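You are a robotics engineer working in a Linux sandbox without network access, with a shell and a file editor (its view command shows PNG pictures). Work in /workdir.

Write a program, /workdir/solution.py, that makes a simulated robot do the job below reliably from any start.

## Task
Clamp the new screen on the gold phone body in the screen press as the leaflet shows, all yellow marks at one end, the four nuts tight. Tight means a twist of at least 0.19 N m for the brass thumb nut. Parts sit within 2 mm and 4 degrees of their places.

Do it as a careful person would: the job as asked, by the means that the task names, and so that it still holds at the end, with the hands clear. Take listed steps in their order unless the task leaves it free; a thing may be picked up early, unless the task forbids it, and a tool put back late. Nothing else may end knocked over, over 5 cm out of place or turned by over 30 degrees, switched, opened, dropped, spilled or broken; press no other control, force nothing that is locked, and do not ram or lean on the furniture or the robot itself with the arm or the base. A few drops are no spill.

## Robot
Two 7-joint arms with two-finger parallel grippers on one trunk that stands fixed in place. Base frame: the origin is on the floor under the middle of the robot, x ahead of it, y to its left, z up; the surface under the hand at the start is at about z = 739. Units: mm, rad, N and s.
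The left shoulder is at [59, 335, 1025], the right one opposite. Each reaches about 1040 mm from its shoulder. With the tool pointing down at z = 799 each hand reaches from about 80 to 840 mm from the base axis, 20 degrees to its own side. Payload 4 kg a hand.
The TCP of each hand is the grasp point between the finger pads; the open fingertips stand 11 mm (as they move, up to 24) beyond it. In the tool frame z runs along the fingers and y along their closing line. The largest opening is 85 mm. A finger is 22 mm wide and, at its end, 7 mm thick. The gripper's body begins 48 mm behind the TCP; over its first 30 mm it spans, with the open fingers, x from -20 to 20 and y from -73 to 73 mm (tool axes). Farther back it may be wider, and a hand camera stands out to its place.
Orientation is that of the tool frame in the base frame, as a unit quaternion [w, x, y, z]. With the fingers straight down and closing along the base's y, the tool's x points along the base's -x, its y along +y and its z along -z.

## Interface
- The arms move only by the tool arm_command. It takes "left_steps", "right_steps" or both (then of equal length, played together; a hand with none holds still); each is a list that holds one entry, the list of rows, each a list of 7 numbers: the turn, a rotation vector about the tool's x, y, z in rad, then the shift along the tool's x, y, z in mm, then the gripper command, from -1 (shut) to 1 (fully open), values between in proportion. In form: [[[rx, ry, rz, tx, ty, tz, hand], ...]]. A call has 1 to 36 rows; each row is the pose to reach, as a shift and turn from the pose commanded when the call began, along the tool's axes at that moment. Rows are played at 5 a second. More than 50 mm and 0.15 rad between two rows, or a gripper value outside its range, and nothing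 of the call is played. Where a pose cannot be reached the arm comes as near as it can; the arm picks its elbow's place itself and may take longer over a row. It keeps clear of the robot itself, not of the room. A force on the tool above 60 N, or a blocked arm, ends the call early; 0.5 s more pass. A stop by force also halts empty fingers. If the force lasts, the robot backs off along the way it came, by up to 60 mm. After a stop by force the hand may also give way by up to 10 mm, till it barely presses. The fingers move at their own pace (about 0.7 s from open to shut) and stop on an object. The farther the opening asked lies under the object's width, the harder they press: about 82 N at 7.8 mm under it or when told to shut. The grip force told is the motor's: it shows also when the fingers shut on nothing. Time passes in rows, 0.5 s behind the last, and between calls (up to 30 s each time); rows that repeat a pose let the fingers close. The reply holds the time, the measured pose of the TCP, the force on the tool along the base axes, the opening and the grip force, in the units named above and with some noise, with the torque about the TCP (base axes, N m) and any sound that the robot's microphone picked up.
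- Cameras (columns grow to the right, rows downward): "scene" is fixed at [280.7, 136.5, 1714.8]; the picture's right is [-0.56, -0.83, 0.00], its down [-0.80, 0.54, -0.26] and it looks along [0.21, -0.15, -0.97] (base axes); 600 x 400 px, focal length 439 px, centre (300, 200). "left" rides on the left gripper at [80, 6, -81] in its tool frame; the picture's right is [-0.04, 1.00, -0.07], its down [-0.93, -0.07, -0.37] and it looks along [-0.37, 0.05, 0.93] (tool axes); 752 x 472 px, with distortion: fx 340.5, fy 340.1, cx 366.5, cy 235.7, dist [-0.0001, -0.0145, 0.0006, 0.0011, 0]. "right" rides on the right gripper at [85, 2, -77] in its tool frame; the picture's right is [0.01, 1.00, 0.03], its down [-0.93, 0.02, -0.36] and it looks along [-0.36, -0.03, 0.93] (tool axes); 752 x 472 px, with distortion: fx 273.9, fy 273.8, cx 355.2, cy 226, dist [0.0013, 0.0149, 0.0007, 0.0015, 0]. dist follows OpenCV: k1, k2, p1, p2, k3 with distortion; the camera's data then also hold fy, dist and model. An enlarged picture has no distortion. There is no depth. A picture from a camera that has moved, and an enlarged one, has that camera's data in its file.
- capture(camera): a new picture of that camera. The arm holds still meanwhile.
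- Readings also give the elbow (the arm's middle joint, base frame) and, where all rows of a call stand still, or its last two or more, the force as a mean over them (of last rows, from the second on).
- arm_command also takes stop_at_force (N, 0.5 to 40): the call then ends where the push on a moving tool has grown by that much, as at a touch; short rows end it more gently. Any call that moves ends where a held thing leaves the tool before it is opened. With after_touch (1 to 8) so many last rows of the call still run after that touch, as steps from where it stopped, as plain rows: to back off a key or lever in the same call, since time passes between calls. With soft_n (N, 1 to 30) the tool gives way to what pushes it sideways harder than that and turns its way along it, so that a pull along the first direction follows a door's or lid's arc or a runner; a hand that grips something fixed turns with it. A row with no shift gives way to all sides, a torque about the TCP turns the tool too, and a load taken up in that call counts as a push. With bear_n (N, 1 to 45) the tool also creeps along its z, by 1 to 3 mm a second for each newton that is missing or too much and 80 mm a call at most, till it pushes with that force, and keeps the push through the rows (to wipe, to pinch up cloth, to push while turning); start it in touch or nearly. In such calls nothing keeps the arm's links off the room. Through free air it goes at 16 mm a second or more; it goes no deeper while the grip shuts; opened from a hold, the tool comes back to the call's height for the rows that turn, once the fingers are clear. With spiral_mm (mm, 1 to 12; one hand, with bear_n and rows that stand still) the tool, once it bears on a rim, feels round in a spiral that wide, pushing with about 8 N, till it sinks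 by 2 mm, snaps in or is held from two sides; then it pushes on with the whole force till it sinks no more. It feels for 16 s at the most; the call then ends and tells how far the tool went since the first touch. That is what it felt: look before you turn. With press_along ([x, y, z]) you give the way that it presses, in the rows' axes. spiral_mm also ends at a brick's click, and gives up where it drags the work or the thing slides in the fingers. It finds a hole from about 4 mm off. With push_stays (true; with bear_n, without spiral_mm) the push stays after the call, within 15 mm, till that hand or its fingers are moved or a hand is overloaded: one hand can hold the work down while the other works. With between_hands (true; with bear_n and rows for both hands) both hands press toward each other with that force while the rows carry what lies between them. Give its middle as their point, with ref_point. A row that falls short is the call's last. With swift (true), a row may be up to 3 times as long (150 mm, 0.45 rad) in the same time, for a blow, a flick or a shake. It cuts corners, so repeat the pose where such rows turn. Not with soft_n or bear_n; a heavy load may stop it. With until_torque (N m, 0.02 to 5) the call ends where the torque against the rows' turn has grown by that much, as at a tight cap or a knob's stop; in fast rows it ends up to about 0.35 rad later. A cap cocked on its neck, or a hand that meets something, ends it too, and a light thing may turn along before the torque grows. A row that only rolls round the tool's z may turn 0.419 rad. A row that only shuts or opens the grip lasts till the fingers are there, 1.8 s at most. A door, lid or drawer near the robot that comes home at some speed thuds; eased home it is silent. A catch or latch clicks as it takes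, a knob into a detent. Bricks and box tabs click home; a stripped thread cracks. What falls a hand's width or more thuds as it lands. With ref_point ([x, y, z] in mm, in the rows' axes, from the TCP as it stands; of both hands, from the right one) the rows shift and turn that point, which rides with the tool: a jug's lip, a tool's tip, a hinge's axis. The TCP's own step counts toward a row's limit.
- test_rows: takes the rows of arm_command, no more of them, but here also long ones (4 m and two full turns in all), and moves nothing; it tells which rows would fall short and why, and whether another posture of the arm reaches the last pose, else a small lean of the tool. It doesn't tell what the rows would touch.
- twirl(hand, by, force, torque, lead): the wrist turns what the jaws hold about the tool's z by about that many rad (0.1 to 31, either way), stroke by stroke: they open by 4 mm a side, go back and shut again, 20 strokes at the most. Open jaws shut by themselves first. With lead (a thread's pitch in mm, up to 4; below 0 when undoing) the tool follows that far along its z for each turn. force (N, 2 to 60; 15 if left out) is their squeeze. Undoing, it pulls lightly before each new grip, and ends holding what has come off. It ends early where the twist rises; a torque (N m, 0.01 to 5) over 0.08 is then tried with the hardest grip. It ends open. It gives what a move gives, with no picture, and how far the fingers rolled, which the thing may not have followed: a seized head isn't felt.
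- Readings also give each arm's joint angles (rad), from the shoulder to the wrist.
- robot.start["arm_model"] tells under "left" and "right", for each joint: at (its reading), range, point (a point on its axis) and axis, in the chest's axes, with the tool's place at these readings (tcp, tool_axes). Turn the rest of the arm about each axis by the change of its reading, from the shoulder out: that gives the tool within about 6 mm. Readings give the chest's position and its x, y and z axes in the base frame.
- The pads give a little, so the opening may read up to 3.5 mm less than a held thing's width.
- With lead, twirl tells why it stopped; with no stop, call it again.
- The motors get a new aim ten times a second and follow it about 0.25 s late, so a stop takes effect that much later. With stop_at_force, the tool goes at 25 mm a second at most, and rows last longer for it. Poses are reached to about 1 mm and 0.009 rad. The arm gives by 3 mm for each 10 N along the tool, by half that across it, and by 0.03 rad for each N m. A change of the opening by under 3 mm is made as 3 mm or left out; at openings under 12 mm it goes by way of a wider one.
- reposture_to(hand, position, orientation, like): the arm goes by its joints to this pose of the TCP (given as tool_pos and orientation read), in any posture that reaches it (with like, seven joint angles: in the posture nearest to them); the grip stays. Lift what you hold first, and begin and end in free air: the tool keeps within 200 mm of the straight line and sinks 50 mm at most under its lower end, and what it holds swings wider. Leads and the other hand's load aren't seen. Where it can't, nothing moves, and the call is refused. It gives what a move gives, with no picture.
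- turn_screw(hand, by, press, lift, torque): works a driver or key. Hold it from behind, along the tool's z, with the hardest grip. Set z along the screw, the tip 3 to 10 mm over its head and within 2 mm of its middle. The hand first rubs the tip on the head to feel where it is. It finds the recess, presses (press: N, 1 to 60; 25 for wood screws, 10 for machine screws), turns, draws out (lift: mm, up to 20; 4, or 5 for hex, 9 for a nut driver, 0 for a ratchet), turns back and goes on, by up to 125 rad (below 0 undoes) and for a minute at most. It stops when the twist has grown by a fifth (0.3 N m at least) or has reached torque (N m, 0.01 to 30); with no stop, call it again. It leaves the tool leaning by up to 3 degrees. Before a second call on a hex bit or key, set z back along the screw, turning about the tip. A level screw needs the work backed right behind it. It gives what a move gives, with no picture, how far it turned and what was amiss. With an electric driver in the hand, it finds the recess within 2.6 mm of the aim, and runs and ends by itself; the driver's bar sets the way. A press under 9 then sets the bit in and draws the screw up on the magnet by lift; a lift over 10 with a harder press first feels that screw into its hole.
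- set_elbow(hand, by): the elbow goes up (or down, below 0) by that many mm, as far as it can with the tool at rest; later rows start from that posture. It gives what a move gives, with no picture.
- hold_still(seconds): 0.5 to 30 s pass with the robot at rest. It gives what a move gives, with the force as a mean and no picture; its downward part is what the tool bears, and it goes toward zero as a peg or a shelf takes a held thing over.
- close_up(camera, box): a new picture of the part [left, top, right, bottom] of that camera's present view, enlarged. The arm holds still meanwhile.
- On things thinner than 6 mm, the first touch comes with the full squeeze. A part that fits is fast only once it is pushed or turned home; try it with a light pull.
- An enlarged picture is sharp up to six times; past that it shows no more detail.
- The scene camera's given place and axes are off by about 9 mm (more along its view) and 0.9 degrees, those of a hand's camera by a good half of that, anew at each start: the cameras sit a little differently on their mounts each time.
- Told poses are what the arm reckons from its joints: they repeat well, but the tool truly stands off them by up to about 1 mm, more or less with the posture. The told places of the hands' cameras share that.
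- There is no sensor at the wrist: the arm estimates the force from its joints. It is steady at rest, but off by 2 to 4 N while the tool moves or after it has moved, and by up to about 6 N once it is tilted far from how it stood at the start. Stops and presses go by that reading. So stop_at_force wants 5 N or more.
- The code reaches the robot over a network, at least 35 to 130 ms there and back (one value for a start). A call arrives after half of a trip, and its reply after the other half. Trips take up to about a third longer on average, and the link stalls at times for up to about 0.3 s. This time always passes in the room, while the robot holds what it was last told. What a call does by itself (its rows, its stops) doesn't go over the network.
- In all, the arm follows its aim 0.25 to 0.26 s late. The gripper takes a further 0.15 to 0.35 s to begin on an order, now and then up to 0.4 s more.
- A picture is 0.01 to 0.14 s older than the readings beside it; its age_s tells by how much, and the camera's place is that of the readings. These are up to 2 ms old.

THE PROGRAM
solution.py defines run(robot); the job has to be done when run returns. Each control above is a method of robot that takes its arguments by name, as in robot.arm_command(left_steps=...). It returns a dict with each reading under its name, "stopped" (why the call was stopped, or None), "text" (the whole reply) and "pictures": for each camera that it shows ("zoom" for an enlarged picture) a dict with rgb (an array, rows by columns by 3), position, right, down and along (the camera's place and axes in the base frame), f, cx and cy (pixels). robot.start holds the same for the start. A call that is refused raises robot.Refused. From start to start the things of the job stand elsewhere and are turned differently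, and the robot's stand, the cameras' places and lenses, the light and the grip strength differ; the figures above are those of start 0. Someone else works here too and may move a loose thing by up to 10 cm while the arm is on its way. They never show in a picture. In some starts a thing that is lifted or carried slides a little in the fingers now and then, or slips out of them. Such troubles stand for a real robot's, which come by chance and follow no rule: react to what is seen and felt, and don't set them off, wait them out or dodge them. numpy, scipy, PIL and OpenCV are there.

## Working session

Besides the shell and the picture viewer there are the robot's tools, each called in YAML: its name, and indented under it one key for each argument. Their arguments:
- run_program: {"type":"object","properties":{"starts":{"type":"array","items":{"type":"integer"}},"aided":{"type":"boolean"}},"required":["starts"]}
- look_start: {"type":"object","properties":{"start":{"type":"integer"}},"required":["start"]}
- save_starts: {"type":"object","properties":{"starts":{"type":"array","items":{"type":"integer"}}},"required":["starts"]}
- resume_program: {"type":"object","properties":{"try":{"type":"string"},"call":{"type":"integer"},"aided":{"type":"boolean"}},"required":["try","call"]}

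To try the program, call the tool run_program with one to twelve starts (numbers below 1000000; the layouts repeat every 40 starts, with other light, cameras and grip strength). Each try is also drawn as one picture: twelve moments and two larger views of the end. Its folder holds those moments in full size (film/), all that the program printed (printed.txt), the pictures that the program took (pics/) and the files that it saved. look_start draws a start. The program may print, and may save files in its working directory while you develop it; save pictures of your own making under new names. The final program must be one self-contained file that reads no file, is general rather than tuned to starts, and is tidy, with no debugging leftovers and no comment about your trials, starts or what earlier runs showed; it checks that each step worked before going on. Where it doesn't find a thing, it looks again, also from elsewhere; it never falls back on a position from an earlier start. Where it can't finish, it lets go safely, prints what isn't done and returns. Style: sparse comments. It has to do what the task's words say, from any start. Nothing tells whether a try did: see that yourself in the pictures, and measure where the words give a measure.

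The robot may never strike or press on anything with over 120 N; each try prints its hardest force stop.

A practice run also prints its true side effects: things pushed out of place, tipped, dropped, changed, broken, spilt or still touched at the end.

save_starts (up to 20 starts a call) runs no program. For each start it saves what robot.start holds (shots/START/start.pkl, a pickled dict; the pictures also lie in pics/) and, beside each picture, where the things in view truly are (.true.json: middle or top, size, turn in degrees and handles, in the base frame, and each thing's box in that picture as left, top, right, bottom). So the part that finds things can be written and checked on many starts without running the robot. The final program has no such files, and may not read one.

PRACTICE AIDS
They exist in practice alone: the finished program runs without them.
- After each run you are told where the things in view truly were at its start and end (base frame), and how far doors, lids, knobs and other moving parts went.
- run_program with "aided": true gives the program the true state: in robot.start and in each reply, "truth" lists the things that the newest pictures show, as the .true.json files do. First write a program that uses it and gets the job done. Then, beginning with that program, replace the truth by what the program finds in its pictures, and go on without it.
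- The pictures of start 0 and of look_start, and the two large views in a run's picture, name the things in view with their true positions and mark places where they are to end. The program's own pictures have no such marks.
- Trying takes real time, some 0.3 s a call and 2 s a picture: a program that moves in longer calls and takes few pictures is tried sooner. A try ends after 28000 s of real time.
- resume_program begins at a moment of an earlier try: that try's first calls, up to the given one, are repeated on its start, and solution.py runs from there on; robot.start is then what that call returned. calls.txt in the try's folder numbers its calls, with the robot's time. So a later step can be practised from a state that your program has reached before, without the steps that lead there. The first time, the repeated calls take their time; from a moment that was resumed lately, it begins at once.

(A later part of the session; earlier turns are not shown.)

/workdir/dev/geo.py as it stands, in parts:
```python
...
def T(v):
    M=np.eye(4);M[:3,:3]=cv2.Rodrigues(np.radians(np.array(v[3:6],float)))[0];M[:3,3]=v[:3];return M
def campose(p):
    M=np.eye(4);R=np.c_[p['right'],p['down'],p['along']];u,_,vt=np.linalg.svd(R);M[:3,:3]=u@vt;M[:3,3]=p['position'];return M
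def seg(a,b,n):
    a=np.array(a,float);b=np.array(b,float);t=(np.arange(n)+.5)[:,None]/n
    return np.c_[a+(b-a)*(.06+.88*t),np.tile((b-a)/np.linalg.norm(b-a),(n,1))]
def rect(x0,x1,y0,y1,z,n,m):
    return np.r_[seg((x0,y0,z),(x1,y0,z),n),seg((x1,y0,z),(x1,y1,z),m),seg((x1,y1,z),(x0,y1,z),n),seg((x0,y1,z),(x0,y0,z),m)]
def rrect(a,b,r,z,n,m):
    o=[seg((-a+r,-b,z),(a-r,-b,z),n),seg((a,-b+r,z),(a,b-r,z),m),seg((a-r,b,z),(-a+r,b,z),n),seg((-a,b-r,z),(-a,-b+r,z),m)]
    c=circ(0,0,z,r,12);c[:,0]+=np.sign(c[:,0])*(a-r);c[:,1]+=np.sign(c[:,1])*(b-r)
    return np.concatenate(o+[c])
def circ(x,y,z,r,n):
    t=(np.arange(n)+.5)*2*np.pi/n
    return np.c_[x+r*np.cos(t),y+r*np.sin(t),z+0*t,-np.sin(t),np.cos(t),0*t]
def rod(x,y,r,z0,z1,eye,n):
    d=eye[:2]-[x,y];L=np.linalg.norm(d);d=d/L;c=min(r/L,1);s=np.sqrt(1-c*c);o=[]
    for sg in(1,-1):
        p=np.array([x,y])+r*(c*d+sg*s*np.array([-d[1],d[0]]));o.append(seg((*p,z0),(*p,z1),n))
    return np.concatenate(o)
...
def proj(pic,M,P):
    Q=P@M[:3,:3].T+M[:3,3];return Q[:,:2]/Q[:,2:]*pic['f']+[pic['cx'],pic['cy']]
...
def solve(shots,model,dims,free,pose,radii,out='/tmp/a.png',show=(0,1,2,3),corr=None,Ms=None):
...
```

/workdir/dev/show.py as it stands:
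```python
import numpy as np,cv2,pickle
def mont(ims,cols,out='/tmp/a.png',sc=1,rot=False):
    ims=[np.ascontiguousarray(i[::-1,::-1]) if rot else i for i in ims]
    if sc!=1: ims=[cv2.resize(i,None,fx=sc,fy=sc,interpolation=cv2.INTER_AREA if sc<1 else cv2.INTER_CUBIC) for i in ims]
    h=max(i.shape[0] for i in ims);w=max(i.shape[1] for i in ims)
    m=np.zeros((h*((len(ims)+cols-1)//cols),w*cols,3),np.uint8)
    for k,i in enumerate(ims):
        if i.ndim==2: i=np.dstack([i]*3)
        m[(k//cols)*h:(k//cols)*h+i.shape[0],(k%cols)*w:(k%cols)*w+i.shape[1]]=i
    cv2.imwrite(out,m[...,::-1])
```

View /tmp/a.png

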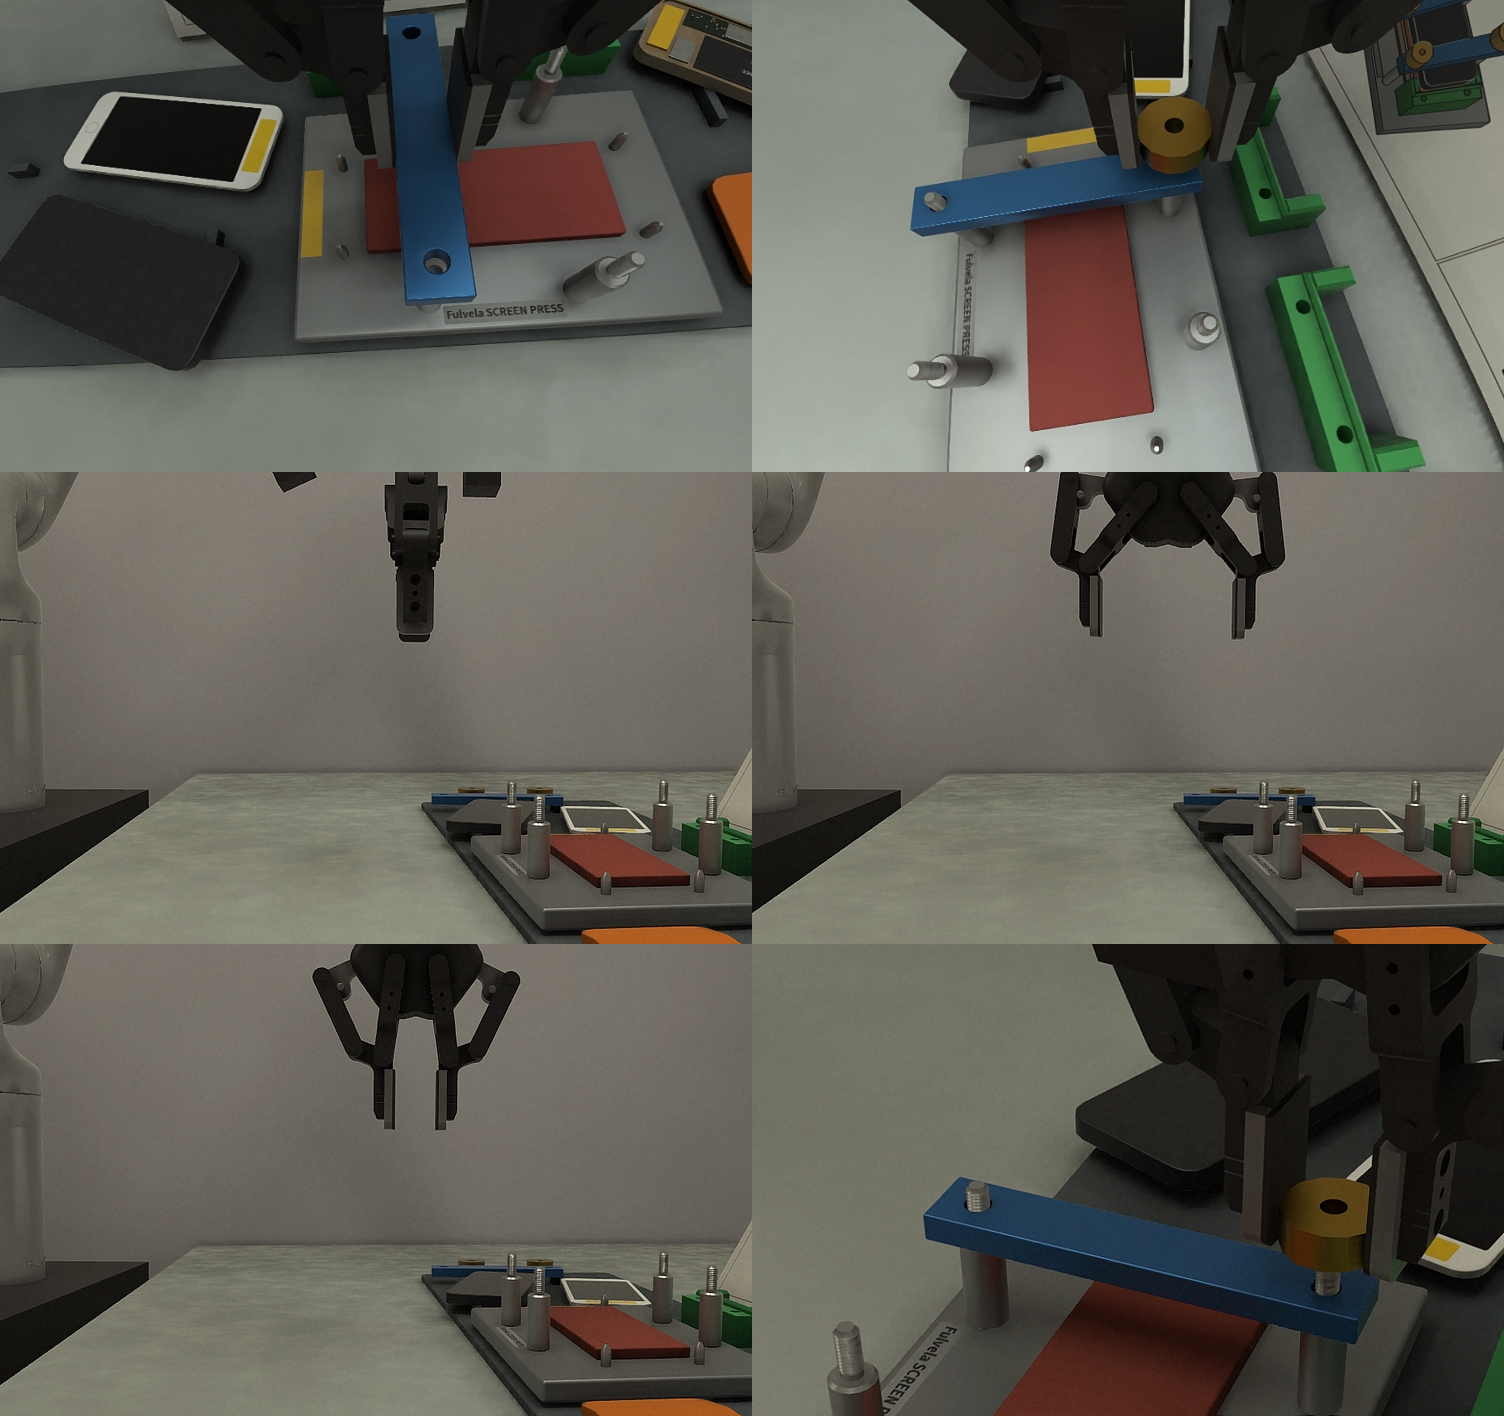

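resume_program:
  try: "005_start0"
  call: 49
  aided: true

```text
start 0: the program ran to its end; ended at 306 s after 45 calls; force stops 0; side effects: pr nut is still touched; picture: runs/006_start0/film.png
truly, at the start (base frame, mm): green mould end middle [657.0, 89.0, 757.0], turned -174.0 degrees; blue clamp bar middle [526.0, 299.0, 756.0], turned 90.0 degrees; green mould end middle [667.0, -14.0, 757.0], turned -174.0 degrees; blue clamp bar middle [603.0, -239.0, 756.0], turned 105.0 degrees; gold phone body middle [653.0, -132.0, 756.0], turned -120.0 degrees; new white screen middle [600.0, 203.0, 754.0], turned 83.0 degrees; orange foam pad middle [555.0, -148.0, 753.0], turned -84.0 degrees; black pressure plate middle [516.0, 207.0, 756.0], turned 75.0 degrees; brass thumb nut middle [508.0, 356.0, 752.0], turned -85.0 degrees; brass thumb nut middle [575.0, 360.0, 752.0], turned 127.0 degrees; brass thumb nut middle [567.0, -289.0, 752.0], turned -174.0 degrees; brass thumb nut middle [642.0, -266.0, 752.0], turned -161.0 degrees; blue contact plate middle [582.0, -427.0, 756.0], turned -84.0 degrees; screen press middle [560.0, 27.0, 773.0], turned -84.0 degrees; green radio board middle [662.0, -419.0, 756.0], turned -84.0 degrees; grey job board middle [589.0, 30.0, 746.0], turned -84.0 degrees
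truly, at the end (base frame, mm): green mould end middle [656.0, 89.0, 757.0], turned -174.0 degrees; blue clamp bar middle [557.0, 58.0, 791.0], turned 96.0 degrees; green mould end middle [667.0, -14.0, 757.0], turned -174.0 degrees; blue clamp bar middle [603.0, -239.0, 756.0], turned 105.0 degrees; gold phone body middle [653.0, -132.0, 756.0], turned -120.0 degrees; new white screen middle [600.0, 203.0, 754.0], turned 83.0 degrees; orange foam pad middle [555.0, -148.0, 753.0], turned -84.0 degrees; black pressure plate middle [516.0, 207.0, 756.0], turned 75.0 degrees; brass thumb nut middle [605.0, 64.0, 802.0], turned 101.0 degrees; brass thumb nut middle [567.0, -289.0, 752.0], turned -174.0 degrees; brass thumb nut middle [642.0, -266.0, 752.0], turned -161.0 degrees; grey job board middle [589.0, 30.0, 746.0], turned -84.0 degrees; screen press middle [560.0, 27.0, 773.0], turned -84.0 degrees; leaflet middle [821.0, 41.0, 872.0], turned -82.0 degrees; green radio board middle [662.0, -419.0, 756.0], turned -84.0 degrees; blue contact plate middle [582.0, -427.0, 756.0], turned -84.0 degrees
1.7 [] [(161.0, 802.0)]
resync [0.  0.3 0.2] [ 0.24 -0.08  0.57] []
do 90 277.2 0.0 F [ 0.1 -1.1  1.8] T [-0.19  0.16 -0.08] 23.9 81.9 [] [(158.0, 802.0)]
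do 86 278.4 0.03 F [ 0.1 -1.4  1.6] T [ 0.13 -0.05 -0.22] 23.9 81.6 [] [(154.0, 802.0)]
do 82 279.6 0.05 F [ 2.5 -0.2  0.5] T [0.02 0.54 0.09] 23.9 81.7 [] [(150.0, 802.0)]
do 78 280.7 0.14 F [ 2.1 -2.1  0.5] T [0.05 0.21 0.18] 23.9 81.5 [] [(146.0, 802.0)]
do 74 281.9 0.31 F [ 2.5 -1.4  0.5] T [0.1  0.29 0.33] 23.9 81.5 [] [(142.0, 802.0)]
do 70 283.1 0.37 F [ 2.1 -1.5  0.1] T [-0.15  0.22  0.45] 23.9 82.2 [] [(139.0, 802.0)]
resync [ 0.2  0.1 -0.1] [-0.25 -0.03  0.49] []
do 66 284.3 0.0 F [ 1.8 -0.7 -0.5] T [-0.12  0.15  0.26] 23.9 81.8 [] [(135.0, 802.0)]
do 62 285.4 0.01 F [1.2 0.7 1. ] T [-0.26  0.15  0.11] 23.9 81.9 [] [(131.0, 802.0)]
do 58 286.6 -0.04 F [1.3 1.6 1.1] T [-0.43  0.23  0.46] 23.9 81.8 [] [(127.0, 802.0)]
do 54 287.8 -0.09 F [0.4 1.2 1.8] T [-0.5   0.16  0.36] 24.3 82.0 [] [(123.0, 802.0)]
do 50 289.0 0.22 F [ 2.5 -0.6  0.8] T [0.13 0.34 0.41] 24.3 81.8 [] [(120.0, 802.0)]
do 46 290.2 0.32 F [ 2.1 -1.   0.5] T [-0.04  0.09  0.18] 24.3 81.9 [] [(116.0, 802.0)]
do 42 291.3 0.25 F [3.1 2.5 1.4] T [-0.07  0.41  0.49] 24.3 81.9 [] [(113.0, 802.0)]
do 38 292.5 0.44 F [1.4 2.2 1.3] T [-0.42  0.35  0.57] 24.3 81.8 [] [(109.0, 802.0)]
resync [ 0.2 -0.2 -0.2] [0.11 0.03 0.6 ] []
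do 34 293.7 0.0 F [ 2.3  1.4 -0.5] T [-0.48  0.05  0.35] 24.3 81.3 [] [(106.0, 802.0)]
do 30 295.0 -0.29 F [4.4 1.5 0.2] T [-0.09  0.14  0.13] 24.7 81.8 [] [(103.0, 802.0)]
resync [-0.4 -0.1  0. ] [-0.05  0.22 -0.54] []
do 26 296.2 0.0 F [2.7 3.2 0.7] T [-0.64  0.4   0.45] 25.1 81.0 [] [(102.0, 802.0)]
do 22 297.4 -0.05 F [ 3.1  1.  -0.2] T [-0.01  0.44  0.41] 25.5 81.9 [] [(102.0, 802.0)]
do 18 298.5 0.11 F [2.3 1.4 0. ] T [-0.59  0.48  0.29] 25.5 81.2 [] [(101.0, 802.0)]
resync [ 0.5  0.1 -0.1] [ 0.26 -0.2  -0.4 ] []
do 14 299.7 0.0 F [ 3.1  0.3 -1.5] T [-0.51  0.15  0.21] 25.8 81.7 [] [(101.0, 802.0)]
do 10 300.9 -0.08 F [2.2 0.8 0.3] T [-0.02  0.46  0.33] 25.8 81.8 [] [(101.0, 802.0)]
do 6 302.1 -0.22 F [ 2.   0.  -1.1] T [ 0.28  0.34 -0.04] 25.5 81.8 [] [(101.0, 802.0)]
resync [-0.2  0.   0. ] [-0.12  0.23 -0.46] []
do 2 303.2 0.0 F [ 3.  -0.3 -0.2] T [-0.03  0.37 -0.34] 25.5 82.0 [] [(101.0, 802.0)]
do -2 304.4 -0.24 F [2.5 0.7 1.3] T [-0.25  0.31 -0.32] 25.1 81.6 [] [(101.0, 802.0)]
resync [-0.2  0.  -0.1] [-0.13 -0.34 -0.49] []
do -6 305.6 0.0 F [2.2 1.6 1.3] T [-0.29  0.33 -0.34] 24.7 81.6 [] [(101.0, 802.0)]
```

```bash
cd /workdir; d=$(ls -d runs/* | tail -1); cut -c1-200 $d/printed.txt | head -18
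```

```text
89.83842804493769 [0.305, 0.927, -0.304, 1.166, 0.262, 1.082, 0.96]
grip 255.6 -0.0 F [0.9 1.6 0.2] T [-0.14  0.03 -0.5 ] 23.9 81.8 [] [(157.0, 802.0)]
undo 98 256.8 0.03 F [ 3.8 -0.2 -0.4] T [-0.1   0.34 -0.09] 23.9 81.8 [] [(165.0, 802.0)]
undo 106 257.9 0.17 F [2.7 0.4 1.1] T [-0.06  0.16 -0.13] 23.9 81.8 [] [(173.0, 802.0)]
undo 114 259.1 -0.17 F [ 3.8 -1.9 -0.2] T [ 0.06  0.3  -0.4 ] 23.9 81.9 [] [(-179.0, 802.0)]
undo 122 260.3 0.01 F [ 3.5 -0.4  0.6] T [-0.27  0.46 -0.31] 23.9 82.2 [] [(-171.0, 802.0)]
undo 130 261.7 -0.25 F [ 4.8  0.  -0.1] T [-0.16  0.81 -0.44] 23.9 81.7 [] [(-163.0, 802.0)]
undo 138 262.9 -0.14 F [ 3.2 -0.6  0.1] T [-0.19  0.28 -0.07] 23.9 81.9 [] [(-155.0, 802.0)]
do 134 264.0 0.11 F [ 3.1 -0.5  0.7] T [-0.05  0.36 -0.21] 23.9 81.7 [] [(-159.0, 802.0)]
do 130 265.2 0.11 F [ 3.5 -0.4  0.3] T [-0.02  0.3  -0.29] 23.9 82.0 [] [(-163.0, 802.0)]
do 126 266.4 0.26 F [ 4.3 -0.1  0. ] T [-0.11  0.56 -0.23] 23.9 81.7 [] [(-167.0, 802.0)]
do 122 267.6 0.26 F [ 3.7  0.  -0.6] T [-0.18  0.56 -0.18] 23.9 81.8 [] [(-171.0, 802.0)]
do 118 269.0 -0.1 F [ 4.1 -0.6 -0.8] T [-0.21  0.54 -0.14] 23.9 81.8 [] [(-175.0, 802.0)]
do 114 270.1 0.15 F [ 1.6  0.2 -0.6] T [-0.12  0.21 -0.04] 23.9 81.5 [] [(180.0, 802.0)]
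do 110 271.3 0.11 F [ 1.7 -0.3  0.7] T [ 0.01  0.18 -0.21] 23.9 81.7 [] [(176.0, 802.0)]
do 106 272.5 0.42 F [ 1.5 -1.6  1.1] T [-0.02  0.19 -0.07] 23.9 81.7 [] [(173.0, 802.0)]
do 102 273.7 0.34 F [ 1.6 -1.9  1.1] T [-0.1   0.25 -0.17] 23.9 81.4 [] [(169.0, 802.0)]
do 98 274.9 0.44 F [ 0.7 -0.7  1.3] T [-0.13 -0.06 -0.06] 23.9 81.7 [] [(165.0, 802.0)]
```

```bash
cd /workdir/dev; cat > g2.py <<'E'
from geo import *
import geo
S=pickle.load(open('geo1.pkl','rb'));S0=pickle.load(open('geo0.pkl','rb'))
D,x0,P=pickle.load(open('cal0.pkl','rb'))
k=32/D['px'];D={a:b*k for a,b in D.items()}
def undist(p):
    if 'dist' in p:
        K=np.array([[p['f'],0,p['cx']-geo.PIX],[0,p['fy'],p['cy']-geo.PIX],[0,0,1]]);K2=K.copy();K2[1,1]=p['f']
        p['rgb']=cv2.undistort(p['rgb'],K,np.array(p.pop('dist'),float),None,K2)
corr={}
for s in S: undist(s['pic'])
for side in('left','right'):
    sh=[s for s in S if s['tag']=='press' and s['side']==side]
    P=T([559.8,26.8,757.2,0,0,-83.9]);Ps=P.copy();Ps[:3,:3]*=1.018
    Ms=[np.linalg.inv(campose(s['pic'])@T([3.2,1.5,-3,-.6,-.3,.2] if side=='left' else [0]*6))@P for s in sh]
    for M in Ms: M[:3,3]/=1.018
    _,Ms=solve(sh,press,D,[],P,[(16,0),(12,0),(8,0),(5,0),(3,0),(2,0)],show=(),Ms=Ms)
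    def res(x):
        o=[]
        for s,M in zip(sh,Ms):
            M=M.copy();M[:3,3]*=x[12]
            E=np.linalg.inv(P@T(x[6:12]))@campose(s['pic'])@T(x[:6])@M
            o+=[*E[:3,3],*np.degrees(Rot.from_matrix(E[:3,:3]).as_rotvec())*3]
        return np.array(o)
    R=least_squares(res,[0.]*12+[1],loss='soft_l1',f_scale=.3);print(R.x,R.x[12],(P@T(R.x[6:12]))[:3,3]);print(R.fun.reshape(-1,6).T)
    corr[side]=T(R.x[:6])
pickle.dump(corr,open('corr.pkl','wb'))
print({a:round(float(b),2) for a,b in D.items()})
E
python3 g2.py
cat > g3.py <<'E'
from geo import *
S=pickle.load(open('geo1.pkl','rb'));S0=pickle.load(open('geo0.pkl','rb'));corr=pickle.load(open('corr.pkl','rb'))
def ortho(s,P,a,b,k):
    x,y=np.meshgrid((np.arange(2*a*k)+.5)/k-a,b-(np.arange(2*b*k)+.5)/k)
    M=np.linalg.inv(campose(s['pic'])@corr[s['side']])@P
    uv=(proj(s['pic'],M,np.c_[x.ravel(),y.ravel(),0*x.ravel()]*1.018)-.5).astype(np.float32).reshape(*x.shape,2)
    im=cv2.remap(s['pic']['rgb'],uv[...,0],uv[...,1],cv2.INTER_CUBIC)
    return (255*(im/255.)**.7).astype(np.uint8)
g=lambda t,i:[s for s in S if s['tag']==t][i]
mont([ortho(g('screen',4),T([600,203,755,0,0,83]),70,35,6),ortho(g('body',4),T([653,-132,759.5,0,0,-120]),70,35,6),ortho(g('plate',4),T([516,207,760,0,0,75]),70,35,6),ortho(g('bar',4),T([526,299,760,0,0,0]),70,35,6),ortho(S0[15],T([657,89,768,0,0,-84]),70,35,6),ortho(g('foam',4),T([555,-148,756,0,0,-84]),70,35,6)],2)
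E
python3 g3.py
```

```text
med res 0.11935304587574104 {'ba': 57.88, 'bb': 24.94, 'bh': 5.37, 'ba2': 58.04, 'bb2': 24.86, 'bz': 0.0, 'y0': -90.11, 'y1': -79.96, 'yb': 24.05, 'px': 32.0, 'py': 48.01, 'pr': 5.94, 'ph': 29.46, 'sr': 2.98, 'sh': 43.63, 'tr': 1.95, 'qr': 5.05, 'nx': 69.52, 'ny': 24.01, 'nr': 2.47, 'nh': 10.77, 'nt': 0.77}
[ 3.42  1.81  1.71 -0.58 -0.38  0.26 -0.07 -0.1   0.85 -0.12 -0.01 -0.03  1.  ] 0.9998568945021833 [559.7   26.86 758.05]
[[ 0.   -0.16 -0.07 -0.11  0.15  0.13 -0.15 -0.11  0.01 -0.01  0.08  0.04  0.06  0.12]
 [-0.05 -0.07  0.2   0.16 -0.06 -0.13  0.12  0.05 -0.17 -0.09 -0.06 -0.12  0.13  0.12]
 [ 0.01 -0.07 -0.04 -0.   -0.02 -0.15 -0.02 -0.01  0.01 -0.03  0.04  0.02  0.18  0.07]
 [ 0.14  0.18  0.15  0.07  0.11 -1.87  0.03 -0.1  -0.   -0.15  0.04 -0.27  0.2  -0.09]
 [-0.1   0.26 -0.12 -0.03  0.12 -0.31  0.11 -0.31  0.09  0.22 -0.12  0.   -0.    0.11]
 [-0.05  0.09 -0.01  0.01 -0.03 -0.07  0.06  0.17  0.05  0.01 -0.06 -0.06 -0.03 -0.07]]
med res 0.1282718946553428 {'ba': 57.88, 'bb': 24.94, 'bh': 5.37, 'ba2': 58.04, 'bb2': 24.86, 'bz': 0.0, 'y0': -90.11, 'y1': -79.96, 'yb': 24.05, 'px': 32.0, 'py': 48.01, 'pr': 5.94, 'ph': 29.46, 'sr': 2.98, 'sh': 43.63, 'tr': 1.95, 'qr': 5.05, 'nx': 69.52, 'ny': 24.01, 'nr': 2.47, 'nh': 10.77, 'nt': 0.77}
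[-0.03  0.68 -1.84 -0.28 -0.07  0.48 -0.07  0.33  0.44 -0.13  0.03 -0.06  1.  ] 0.9981762824254876 [560.13  26.9  757.64]
[[ 0.1  -0.05  0.08  0.05  0.16 -0.03  0.2   0.05 -0.11 -0.09  0.01 -0.06 -0.12 -0.17]
 [-0.08 -0.16  0.27  0.21  0.02  0.17  0.03  0.12 -0.15 -0.09 -0.08 -0.17 -0.04  0.01]
 [-0.01 -0.13 -0.17 -0.1   0.05 -0.04  0.05  0.2   0.01 -0.08 -0.13 -0.25  0.54  0.59]
 [ 0.14 -0.03  0.2  -0.06  0.29  0.37 -0.17 -0.13 -0.03 -0.12  0.05 -0.4  -0.08  0.03]
 [-0.17  0.04 -0.18  0.11 -0.31  0.12 -0.31  0.05 -0.1   0.18 -0.05  0.21  0.16  0.1 ]
 [-0.05  0.04 -0.04 -0.03 -0.03  0.08 -0.1  -0.01  0.17  0.19 -0.04 -0.03 -0.04 -0.06]]
{'ba': 57.88, 'bb': 24.94, 'bh': 5.37, 'ba2': 58.04, 'bb2': 24.86, 'bz': 0.0, 'y0': -90.11, 'y1': -79.96, 'yb': 24.05, 'px': 32.0, 'py': 48.01, 'pr': 5.94, 'ph': 29.46, 'sr': 2.98, 'sh': 43.63, 'tr': 1.95, 'qr': 5.05, 'nx': 69.52, 'ny': 24.01, 'nr': 2.47, 'nh': 10.77, 'nt': 0.77}
```

View /tmp/a.png

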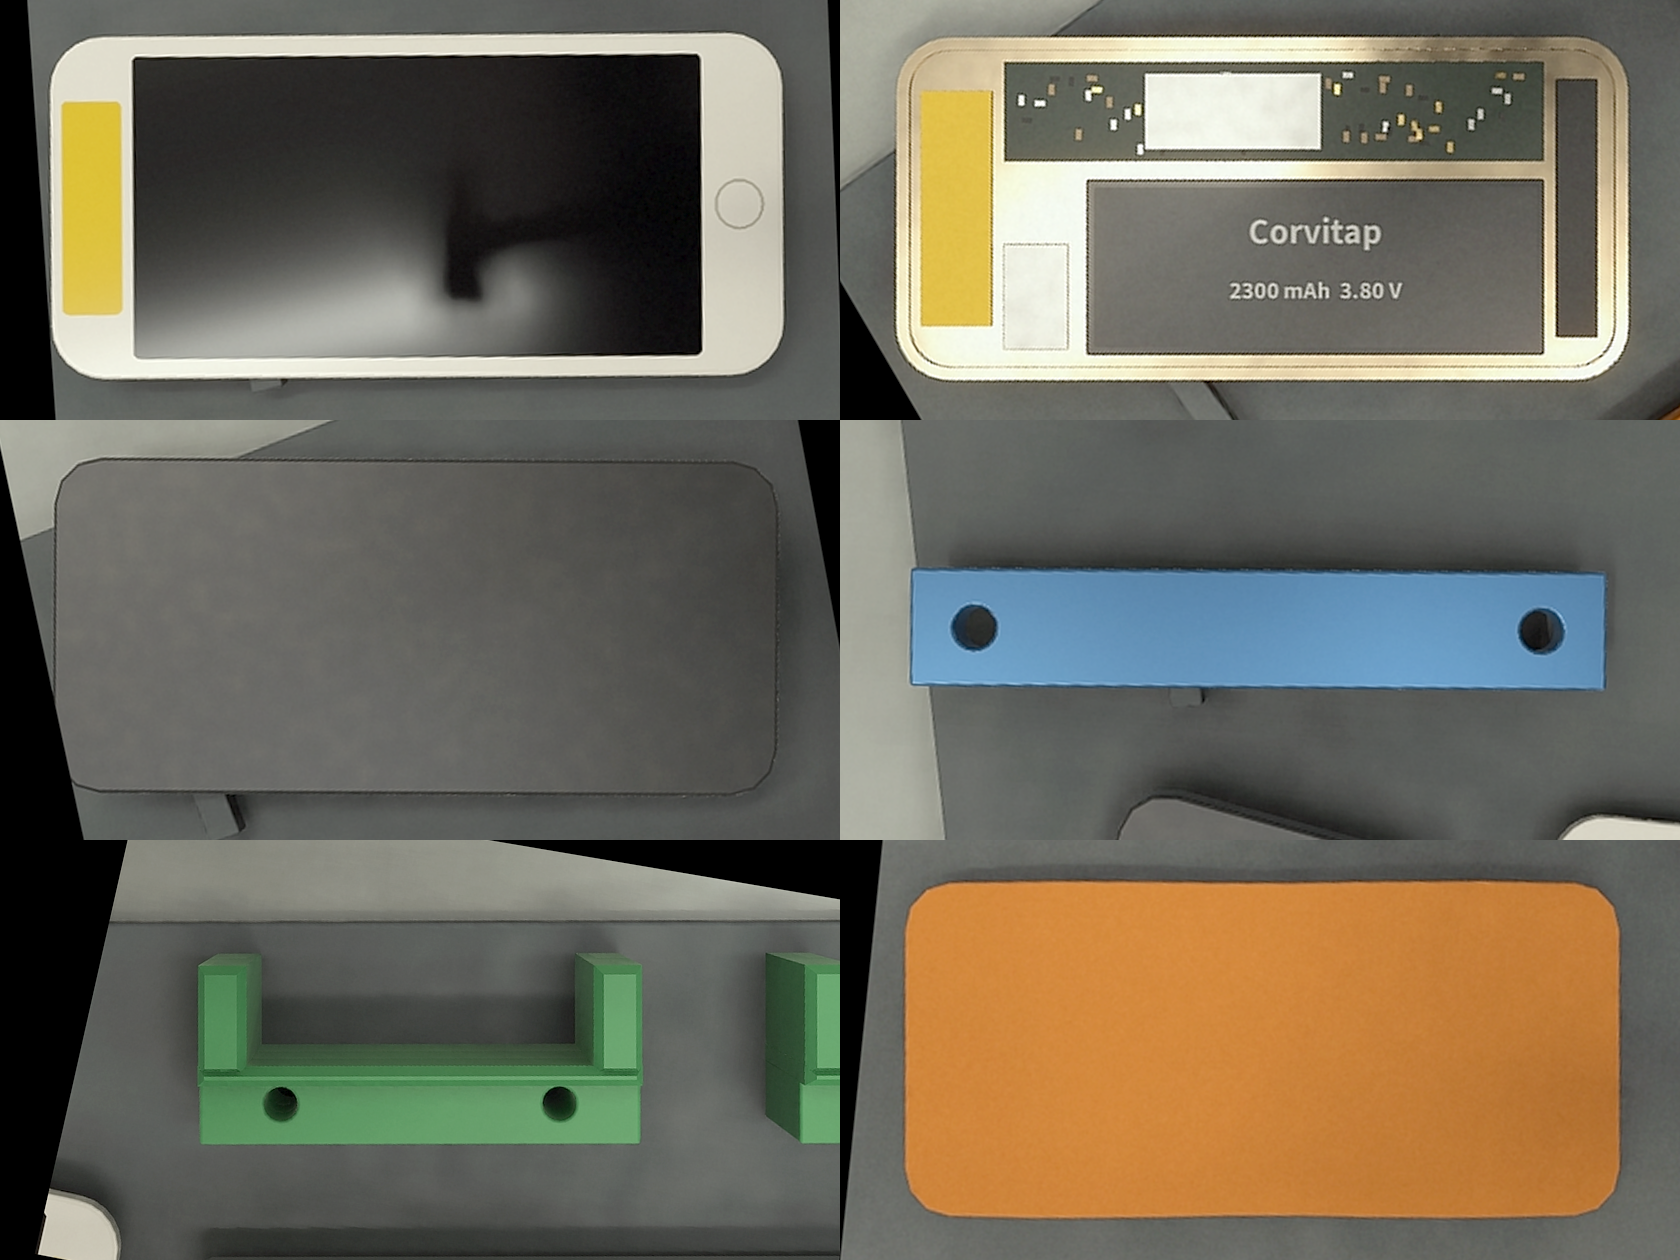

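```bash
cd /workdir/dev; cat > g4.py <<'E'
from geo import *
S=pickle.load(open('geo1.pkl','rb'));S0=pickle.load(open('geo0.pkl','rb'));corr=pickle.load(open('corr.pkl','rb'))
def screen(d,e): return np.r_[rrect(d['a'],d['b'],d['r'],0,14,6),rrect(d['a'],d['b'],d['r'],-d['h'],14,6),rect(-d['da'],d['da2'],-d['db'],d['db'],0,12,6),rect(d['y0'],d['y1'],-d['yb'],d['yb'],0,2,5)],[(-d['a'],d['a'],-d['b']+6,d['b']-6,-d['h'],0),(-d['a']+6,d['a']-6,-d['b'],d['b'],-d['h'],0)]
def body(d,e): return np.r_[rrect(d['a'],d['b'],d['r'],0,14,6),rrect(d['a'],d['b'],d['r'],-d['h'],14,6),*[rect(d[k+'0'],d[k+'1'],d[k+'2'],d[k+'3'],d[k+'z'],n,m) for k,n,m in(('y',2,6),('b',10,5),('p',10,3),('s',2,6))]],[(-d['a'],d['a'],-d['b']+6,d['b']-6,-d['h'],-2.5),(-d['a']+6,d['a']-6,-d['b'],d['b'],-d['h'],-2.5)]
def plate(d,e): return np.r_[rrect(d['a'],d['b'],d['r'],0,14,6),rrect(d['a'],d['b'],d['r'],-d['h'],14,6)],[(-d['a'],d['a'],-d['b']+6,d['b']-6,-d['h'],0),(-d['a']+6,d['a']-6,-d['b'],d['b'],-d['h'],0)]
def bar(d,e): return np.r_[rect(-d['a'],d['a'],-d['b'],d['b'],0,14,4),rect(-d['a'],d['a'],-d['b'],d['b'],-d['h'],14,4),circ(48,0,0,d['r'],12),circ(-48,0,0,d['r'],12)],[(-d['a'],d['a'],-d['b'],d['b'],-d['h'],0)]
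def nut(d,e): return np.r_[circ(0,0,0,d['a'],30),circ(0,0,-d['h'],d['a'],30),circ(0,0,0,d['r'],16),rod(0,0,d['a'],-d['h'],0,e,4)],[(-d['a']*c,d['a']*c,-d['a']*s,d['a']*s,-d['h'],0) for c,s in((.95,.35),(.72,.72),(.35,.95))]
def mould(d,e):
    a=d['a'];E=[circ(24,0,0,d['r'],12),circ(-24,0,0,d['r'],12),seg((-a,d['y0'],0),(a,d['y0'],0),12),seg((-a,d['y0'],-d['h']),(a,d['y0'],-d['h']),12),seg((-d['w'],d['y1'],-d['h']),(d['w'],d['y1'],-d['h']),10),seg((-d['w'],d['y1'],d['c']),(d['w'],d['y1'],d['c']),10),seg((-d['w'],d['yt'],d['t']),(d['w'],d['yt'],d['t']),10)]
    B=[(-a,a,d['y0'],d['y1'],-d['h'],0)]
    for s in(1,-1):
        for z in(0,-d['h']): E.append(seg((s*a,d['y0'],z),(s*a,3,z),3))
        for z in(d['c'],-d['h']): E+=[seg((s*a,d['y1'],z),(s*a,d['y2'],z),4),seg((s*d['w'],d['y1'],z),(s*d['w'],d['y2'],z),4),seg((s*a,d['y2'],z),(s*d['w'],d['y2'],z),3)]
        E+=[rect(*sorted([s*d['w0'],s*d['w1']]),d['y1'],d['y3'],d['t'],2,3)]
        for x,y in((a,d['y0']),(a,d['y2']),(d['w'],d['y2'])): E.append(seg((s*x,y,-d['h']),(s*x,y,-1),4))
        B.append((*sorted([s*d['w'],s*a]),d['y1']-3,d['y2'],-d['h'],1))
    return np.concatenate(E),B
ims=[]
for tag,m,d,fix,P in [('screen',screen,dict(a=61,b=28.6,r=10,h=2.8,da=47.3,da2=47.3,db=25,y0=-59.2,y1=-49.3,yb=17.8),'a',[600,203,755,0,0,83.3]),
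 ('body',body,dict(a=61,b=28.6,r=10,h=7.3,y0=-57,y1=-45,y2=-19.5,y3=19.5,yz=-.5,b0=-29,b1=46.8,b2=-24.2,b3=4.7,bz=-.5,p0=-43,p1=46.8,p2=8,p3=24.4,pz=-.8,s0=49,s1=55.7,s2=-21.5,s3=21.5,sz=-.5),'a',[653,-132,759.5,0,0,-120]),
 ('plate',plate,dict(a=60.2,b=27.8,r=9,h=8),'a',[516,207,760,0,0,74.7]),
 ('bar',bar,dict(a=58,b=9.8,r=3.9,h=8),'',[526,299,760,0,0,-.3]),
 ('nut',nut,dict(a=12.8,r=3,h=14),'a',[575,360,759,0,0,0]),
 ('mould',mould,dict(a=37.3,r=3,y0=-7,y1=6.8,y2=23.3,y3=22,h=21.5,w=29.4,c=0,t=2,yt=5.3,w0=31,w1=36.2),'',[648.6,88.2,767,0,0,-84])]:
    sh=[s for s in (S0 if tag=='mould' else S) if s['tag']==tag];P=T(P)
    C=[campose(s['pic'])@corr[s['side']] for s in sh];Ms=[np.linalg.inv(c)@P for c in C]
    for M in Ms: M[:3,3]/=1.018
    print(tag);D,Ms=solve(sh,m,d,[k for k in d if k!=fix],P,[(6,0),(4,0),(4,1),(3,1),(2,1)],show=(1,),Ms=Ms)
    ims.append(cv2.imread('/tmp/a.png')[:,:752,::-1])
    A=np.concatenate([np.c_[-c[:3,:3]@M[:3,3],np.eye(3)] for c,M in zip(C,Ms)]);b=np.concatenate([c[:3,3] for c in C]);x=np.linalg.lstsq(A,b)[0];print('  scale',x[0]/1.018,x[1:],(A@x-b).std())
mont(ims,2)
E
python3 g4.py
```

```text
screen
med res 0.10818170859110965 {'a': 61.0, 'b': 28.55, 'r': 8.95, 'h': 2.63, 'da': 47.27, 'da2': 47.5, 'db': 25.19, 'y0': -59.1, 'y1': -49.12, 'yb': 17.8}
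  scale 0.9972142632211595 [599.24 202.69 755.49] 0.15936872954243747
body
med res 0.0910928779158065 {'a': 61.0, 'b': 28.53, 'r': 9.03, 'h': 5.95, 'y0': -57.04, 'y1': -45.03, 'y2': -19.67, 'y3': 19.68, 'yz': -0.08, 'b0': -29.55, 'b1': 47.22, 'b2': -24.63, 'b3': 4.94, 'bz': -0.78, 'p0': -43.33, 'p1': 47.22, 'p2': 7.81, 'p3': 24.62, 'pz': -1.08, 's0': 49.03, 's1': 56.15, 's2': -21.74, 's3': 21.72, 'sz': -0.79}
  scale 0.9978346479742894 [ 653.12 -132.4   759.37] 0.2184744500994528
plate
med res 0.13710244338577937 {'a': 60.2, 'b': 27.74, 'r': 8.07, 'h': 7.4}
  scale 0.9980420645067386 [515.11 206.23 759.87] 0.4461199418329975
bar
med res 0.15363969041457687 {'a': 58.75, 'b': 9.69, 'r': 3.69, 'h': 7.71}
  scale 0.983742075555454 [525.21 299.22 760.18] 0.5910850912091817
nut
med res 0.22065854438447347 {'a': 12.8, 'r': 3.34, 'h': 14.1}
  scale 0.9828320594064635 [574.27 360.02 758.64] 0.3863383073790991
mould
med res 0.1056416492092997 {'a': 37.84, 'r': 2.98, 'y0': -6.82, 'y1': 7.01, 'y2': 24.11, 'y3': 22.7, 'h': 19.77, 'w': 29.57, 'c': 2.13, 't': 4.1, 'yt': 5.62, 'w0': 30.98, 'w1': 36.41}
  scale 0.9822273527579534 [647.54  88.02 764.95] 0.4322120673869614
```

View /tmp/a.png

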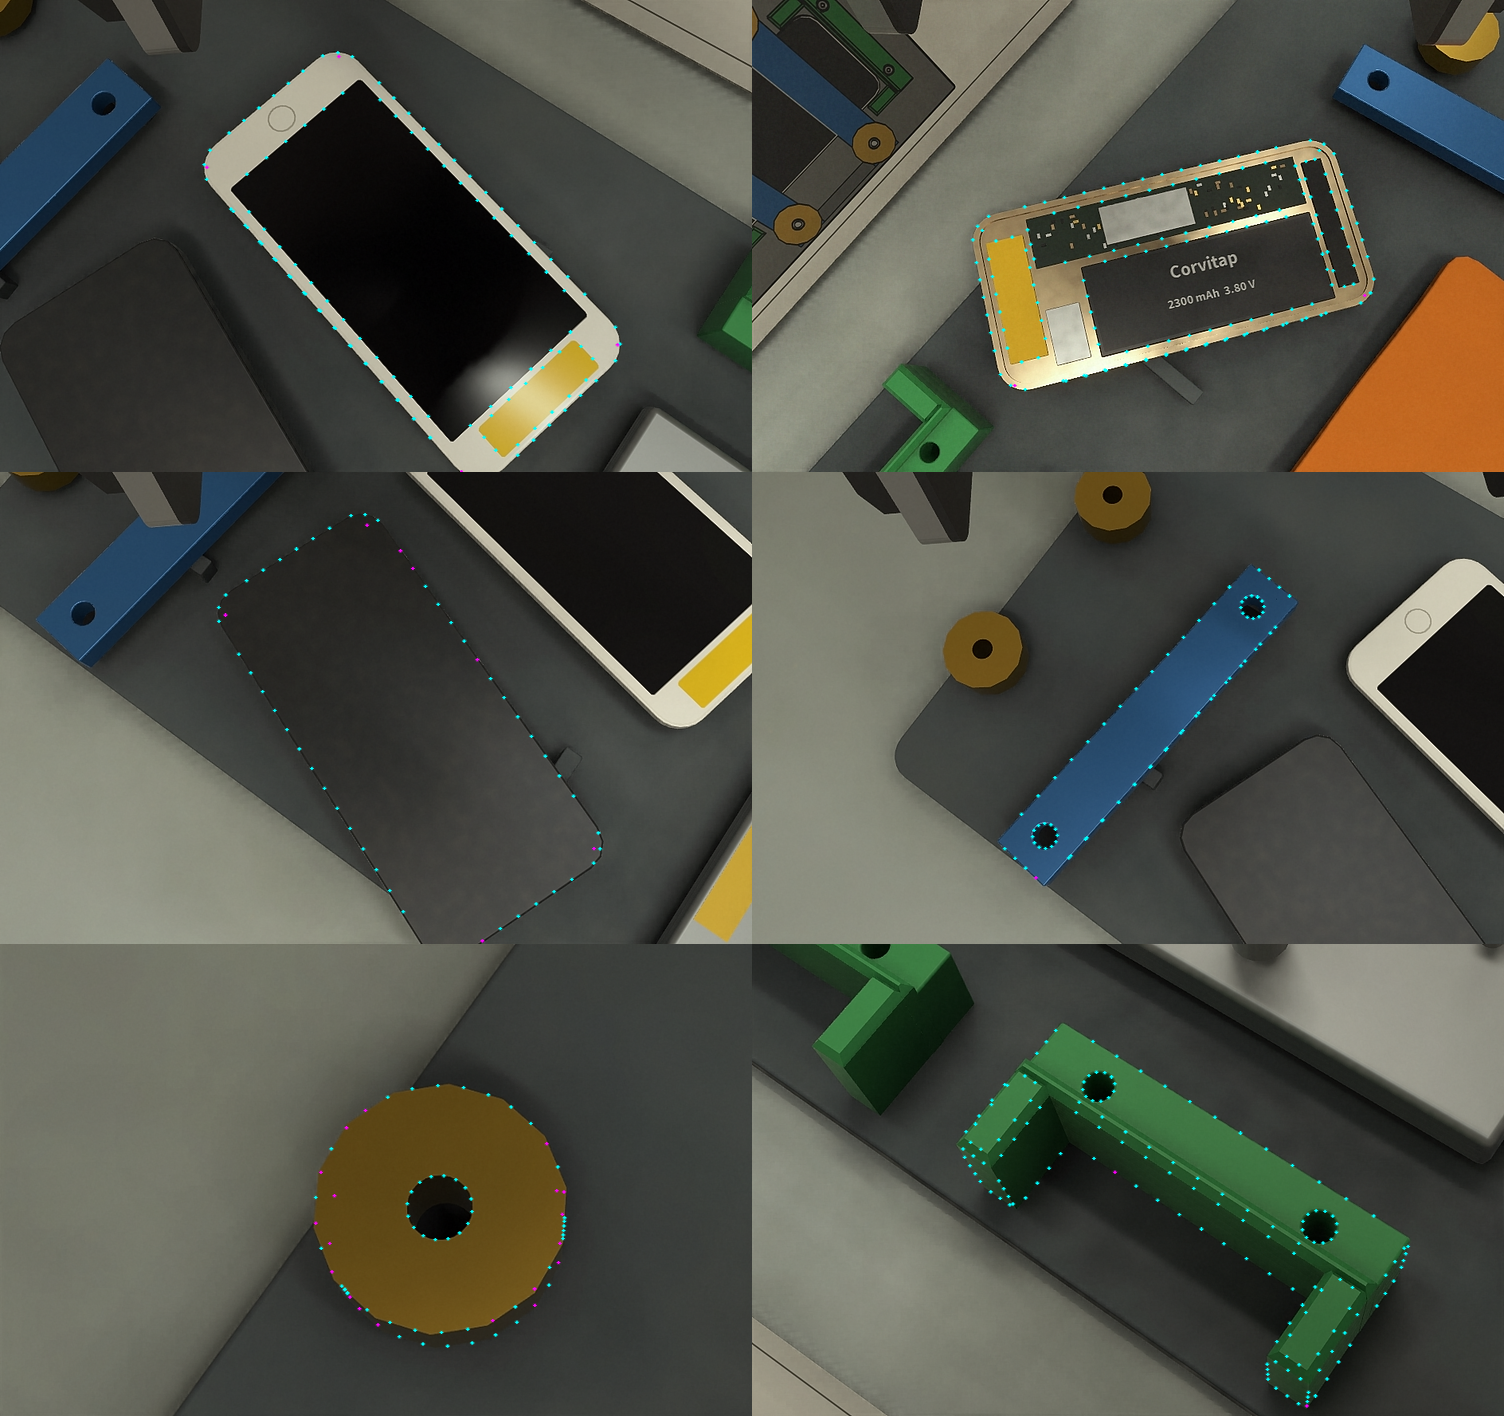

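```bash
cd /workdir/dev; cat > g5.py <<'E'
from geo import *
import json
S=pickle.load(open('geo2.pkl','rb'));corr=pickle.load(open('corr.pkl','rb'))
ims=[]
for i in(9,10,12):
    s=S[i];k=4
    x,z=np.meshgrid((np.arange(170*k)+.5)/k-(110 if i==9 else 85),(np.arange(125*k)+.5)/k-95)
    M=np.linalg.inv(campose(s['pic'])@corr['right'])
    uv=(proj(s['pic'],M,np.c_[450+x.ravel(),100+0*x.ravel(),900-z.ravel()])-.5).astype(np.float32).reshape(*x.shape,2)
    im=(255*(cv2.remap(s['pic']['rgb'],uv[...,0],uv[...,1],cv2.INTER_CUBIC)/255.)**.5).astype(np.uint8)
    for v in range(-110,90,10):
        c=np.abs(x[0]-v).argmin();im[::3,c]=(255,0,0) if v==0 else (0,255,255)
        c=np.abs(z[:,0]-v).argmin();im[c,::3]=(255,0,0) if v==0 else (0,255,255)
    ims.append(im)
mont(ims,3)
pr={'green mould end':[('green',(8,0))],'blue clamp bar':[('blue',(0,0))],'orange foam pad':[('foam',(0,0))],'brass thumb nut':[('nut',(7,0))],'black pressure plate':[('plate',(0,0))],'new white screen':[('disp',(0,0))],'gold phone body':[('batt',(10,-10))],'screen press':[('bed',(0,0)),('base',(75,45))]}
O={}
for s in range(20):
    d=pickle.load(open(f'../shots/{s}/start.pkl','rb'))
    for c in('left','right'):
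        p=d['pictures'][c];L=np.log(cv2.GaussianBlur(p['rgb'].astype(np.float32),(0,0),.8)+6);F=np.dstack([L[...,0]-L[...,1],L[...,1]-L[...,2],L.mean(2)]);F-=np.median(F.reshape(-1,3),0)
        for t in json.load(open(f'../shots/{s}/pics/000_{c}.true.json'))['things']:
            for n,q in pr.get(t['name'],[]):
                z=t['foot_top_z'][1] if 'screen press'!=t['name'] else t['foot_top_z'][0]+16
                u,v=proj(p,np.linalg.inv(campose(p))@T([*t['centre'][:2],z,0,0,t['yaw']]),np.array([[*q,0]]))[0].astype(int)
                if 8<u<744 and 8<v<300:
                    w=F[v-4:v+5,u-4:u+5].reshape(-1,3);O.setdefault(n,[]).append(w[np.argsort(np.hypot(w[:,0],w[:,1]))[65]])
for n,v in O.items(): print(n,len(v),*np.percentile(v,[0,10,50,90,100],axis=0).T)
E
python3 g5.py
```

```text
blue 47 [-0.89 -0.69 -0.59 -0.31  0.  ] [-0.53 -0.47 -0.41 -0.3  -0.03] [-1.79 -1.23 -0.42 -0.3   0.01]
disp 15 [-0.01  0.03  0.06  0.1   0.11] [-0.05 -0.03  0.    0.03  0.04] [-1.89 -1.8  -1.63 -1.55 -1.5 ]
foam 34 [0.44 0.55 0.61 0.69 0.77] [0.73 0.81 1.07 1.49 2.01] [-0.67 -0.44 -0.32 -0.19 -0.08]
plate 23 [-0.03 -0.01  0.01  0.02  0.04] [-0.06 -0.05 -0.03 -0.02  0.  ] [-1.27 -1.22 -0.88 -0.63 -0.42]
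nut 77 [-0.11  0.19  0.27  0.3   0.34] [-0.17  0.66  0.94  1.15  1.29] [-1.77 -1.14 -0.55 -0.29  0.03]
bed 32 [0.42 0.69 0.74 0.83 0.88] [0.03 0.15 0.27 0.39 0.51] [-0.79 -0.59 -0.45 -0.35 -0.31]
base 22 [-0.05 -0.02 -0.01  0.    0.01] [-0.07 -0.04 -0.01  0.    0.01] [-0.5  -0.29 -0.09  0.09  0.13]
batt 25 [-0.04 -0.01  0.01  0.06  0.09] [-0.07 -0.05 -0.03  0.09  0.17] [-1.22 -1.15 -0.74 -0.23 -0.08]
green 13 [-0.93 -0.88 -0.75 -0.66 -0.37] [0.33 0.5  0.57 0.65 0.69] [-1.1  -1.03 -0.52 -0.29 -0.25]
```

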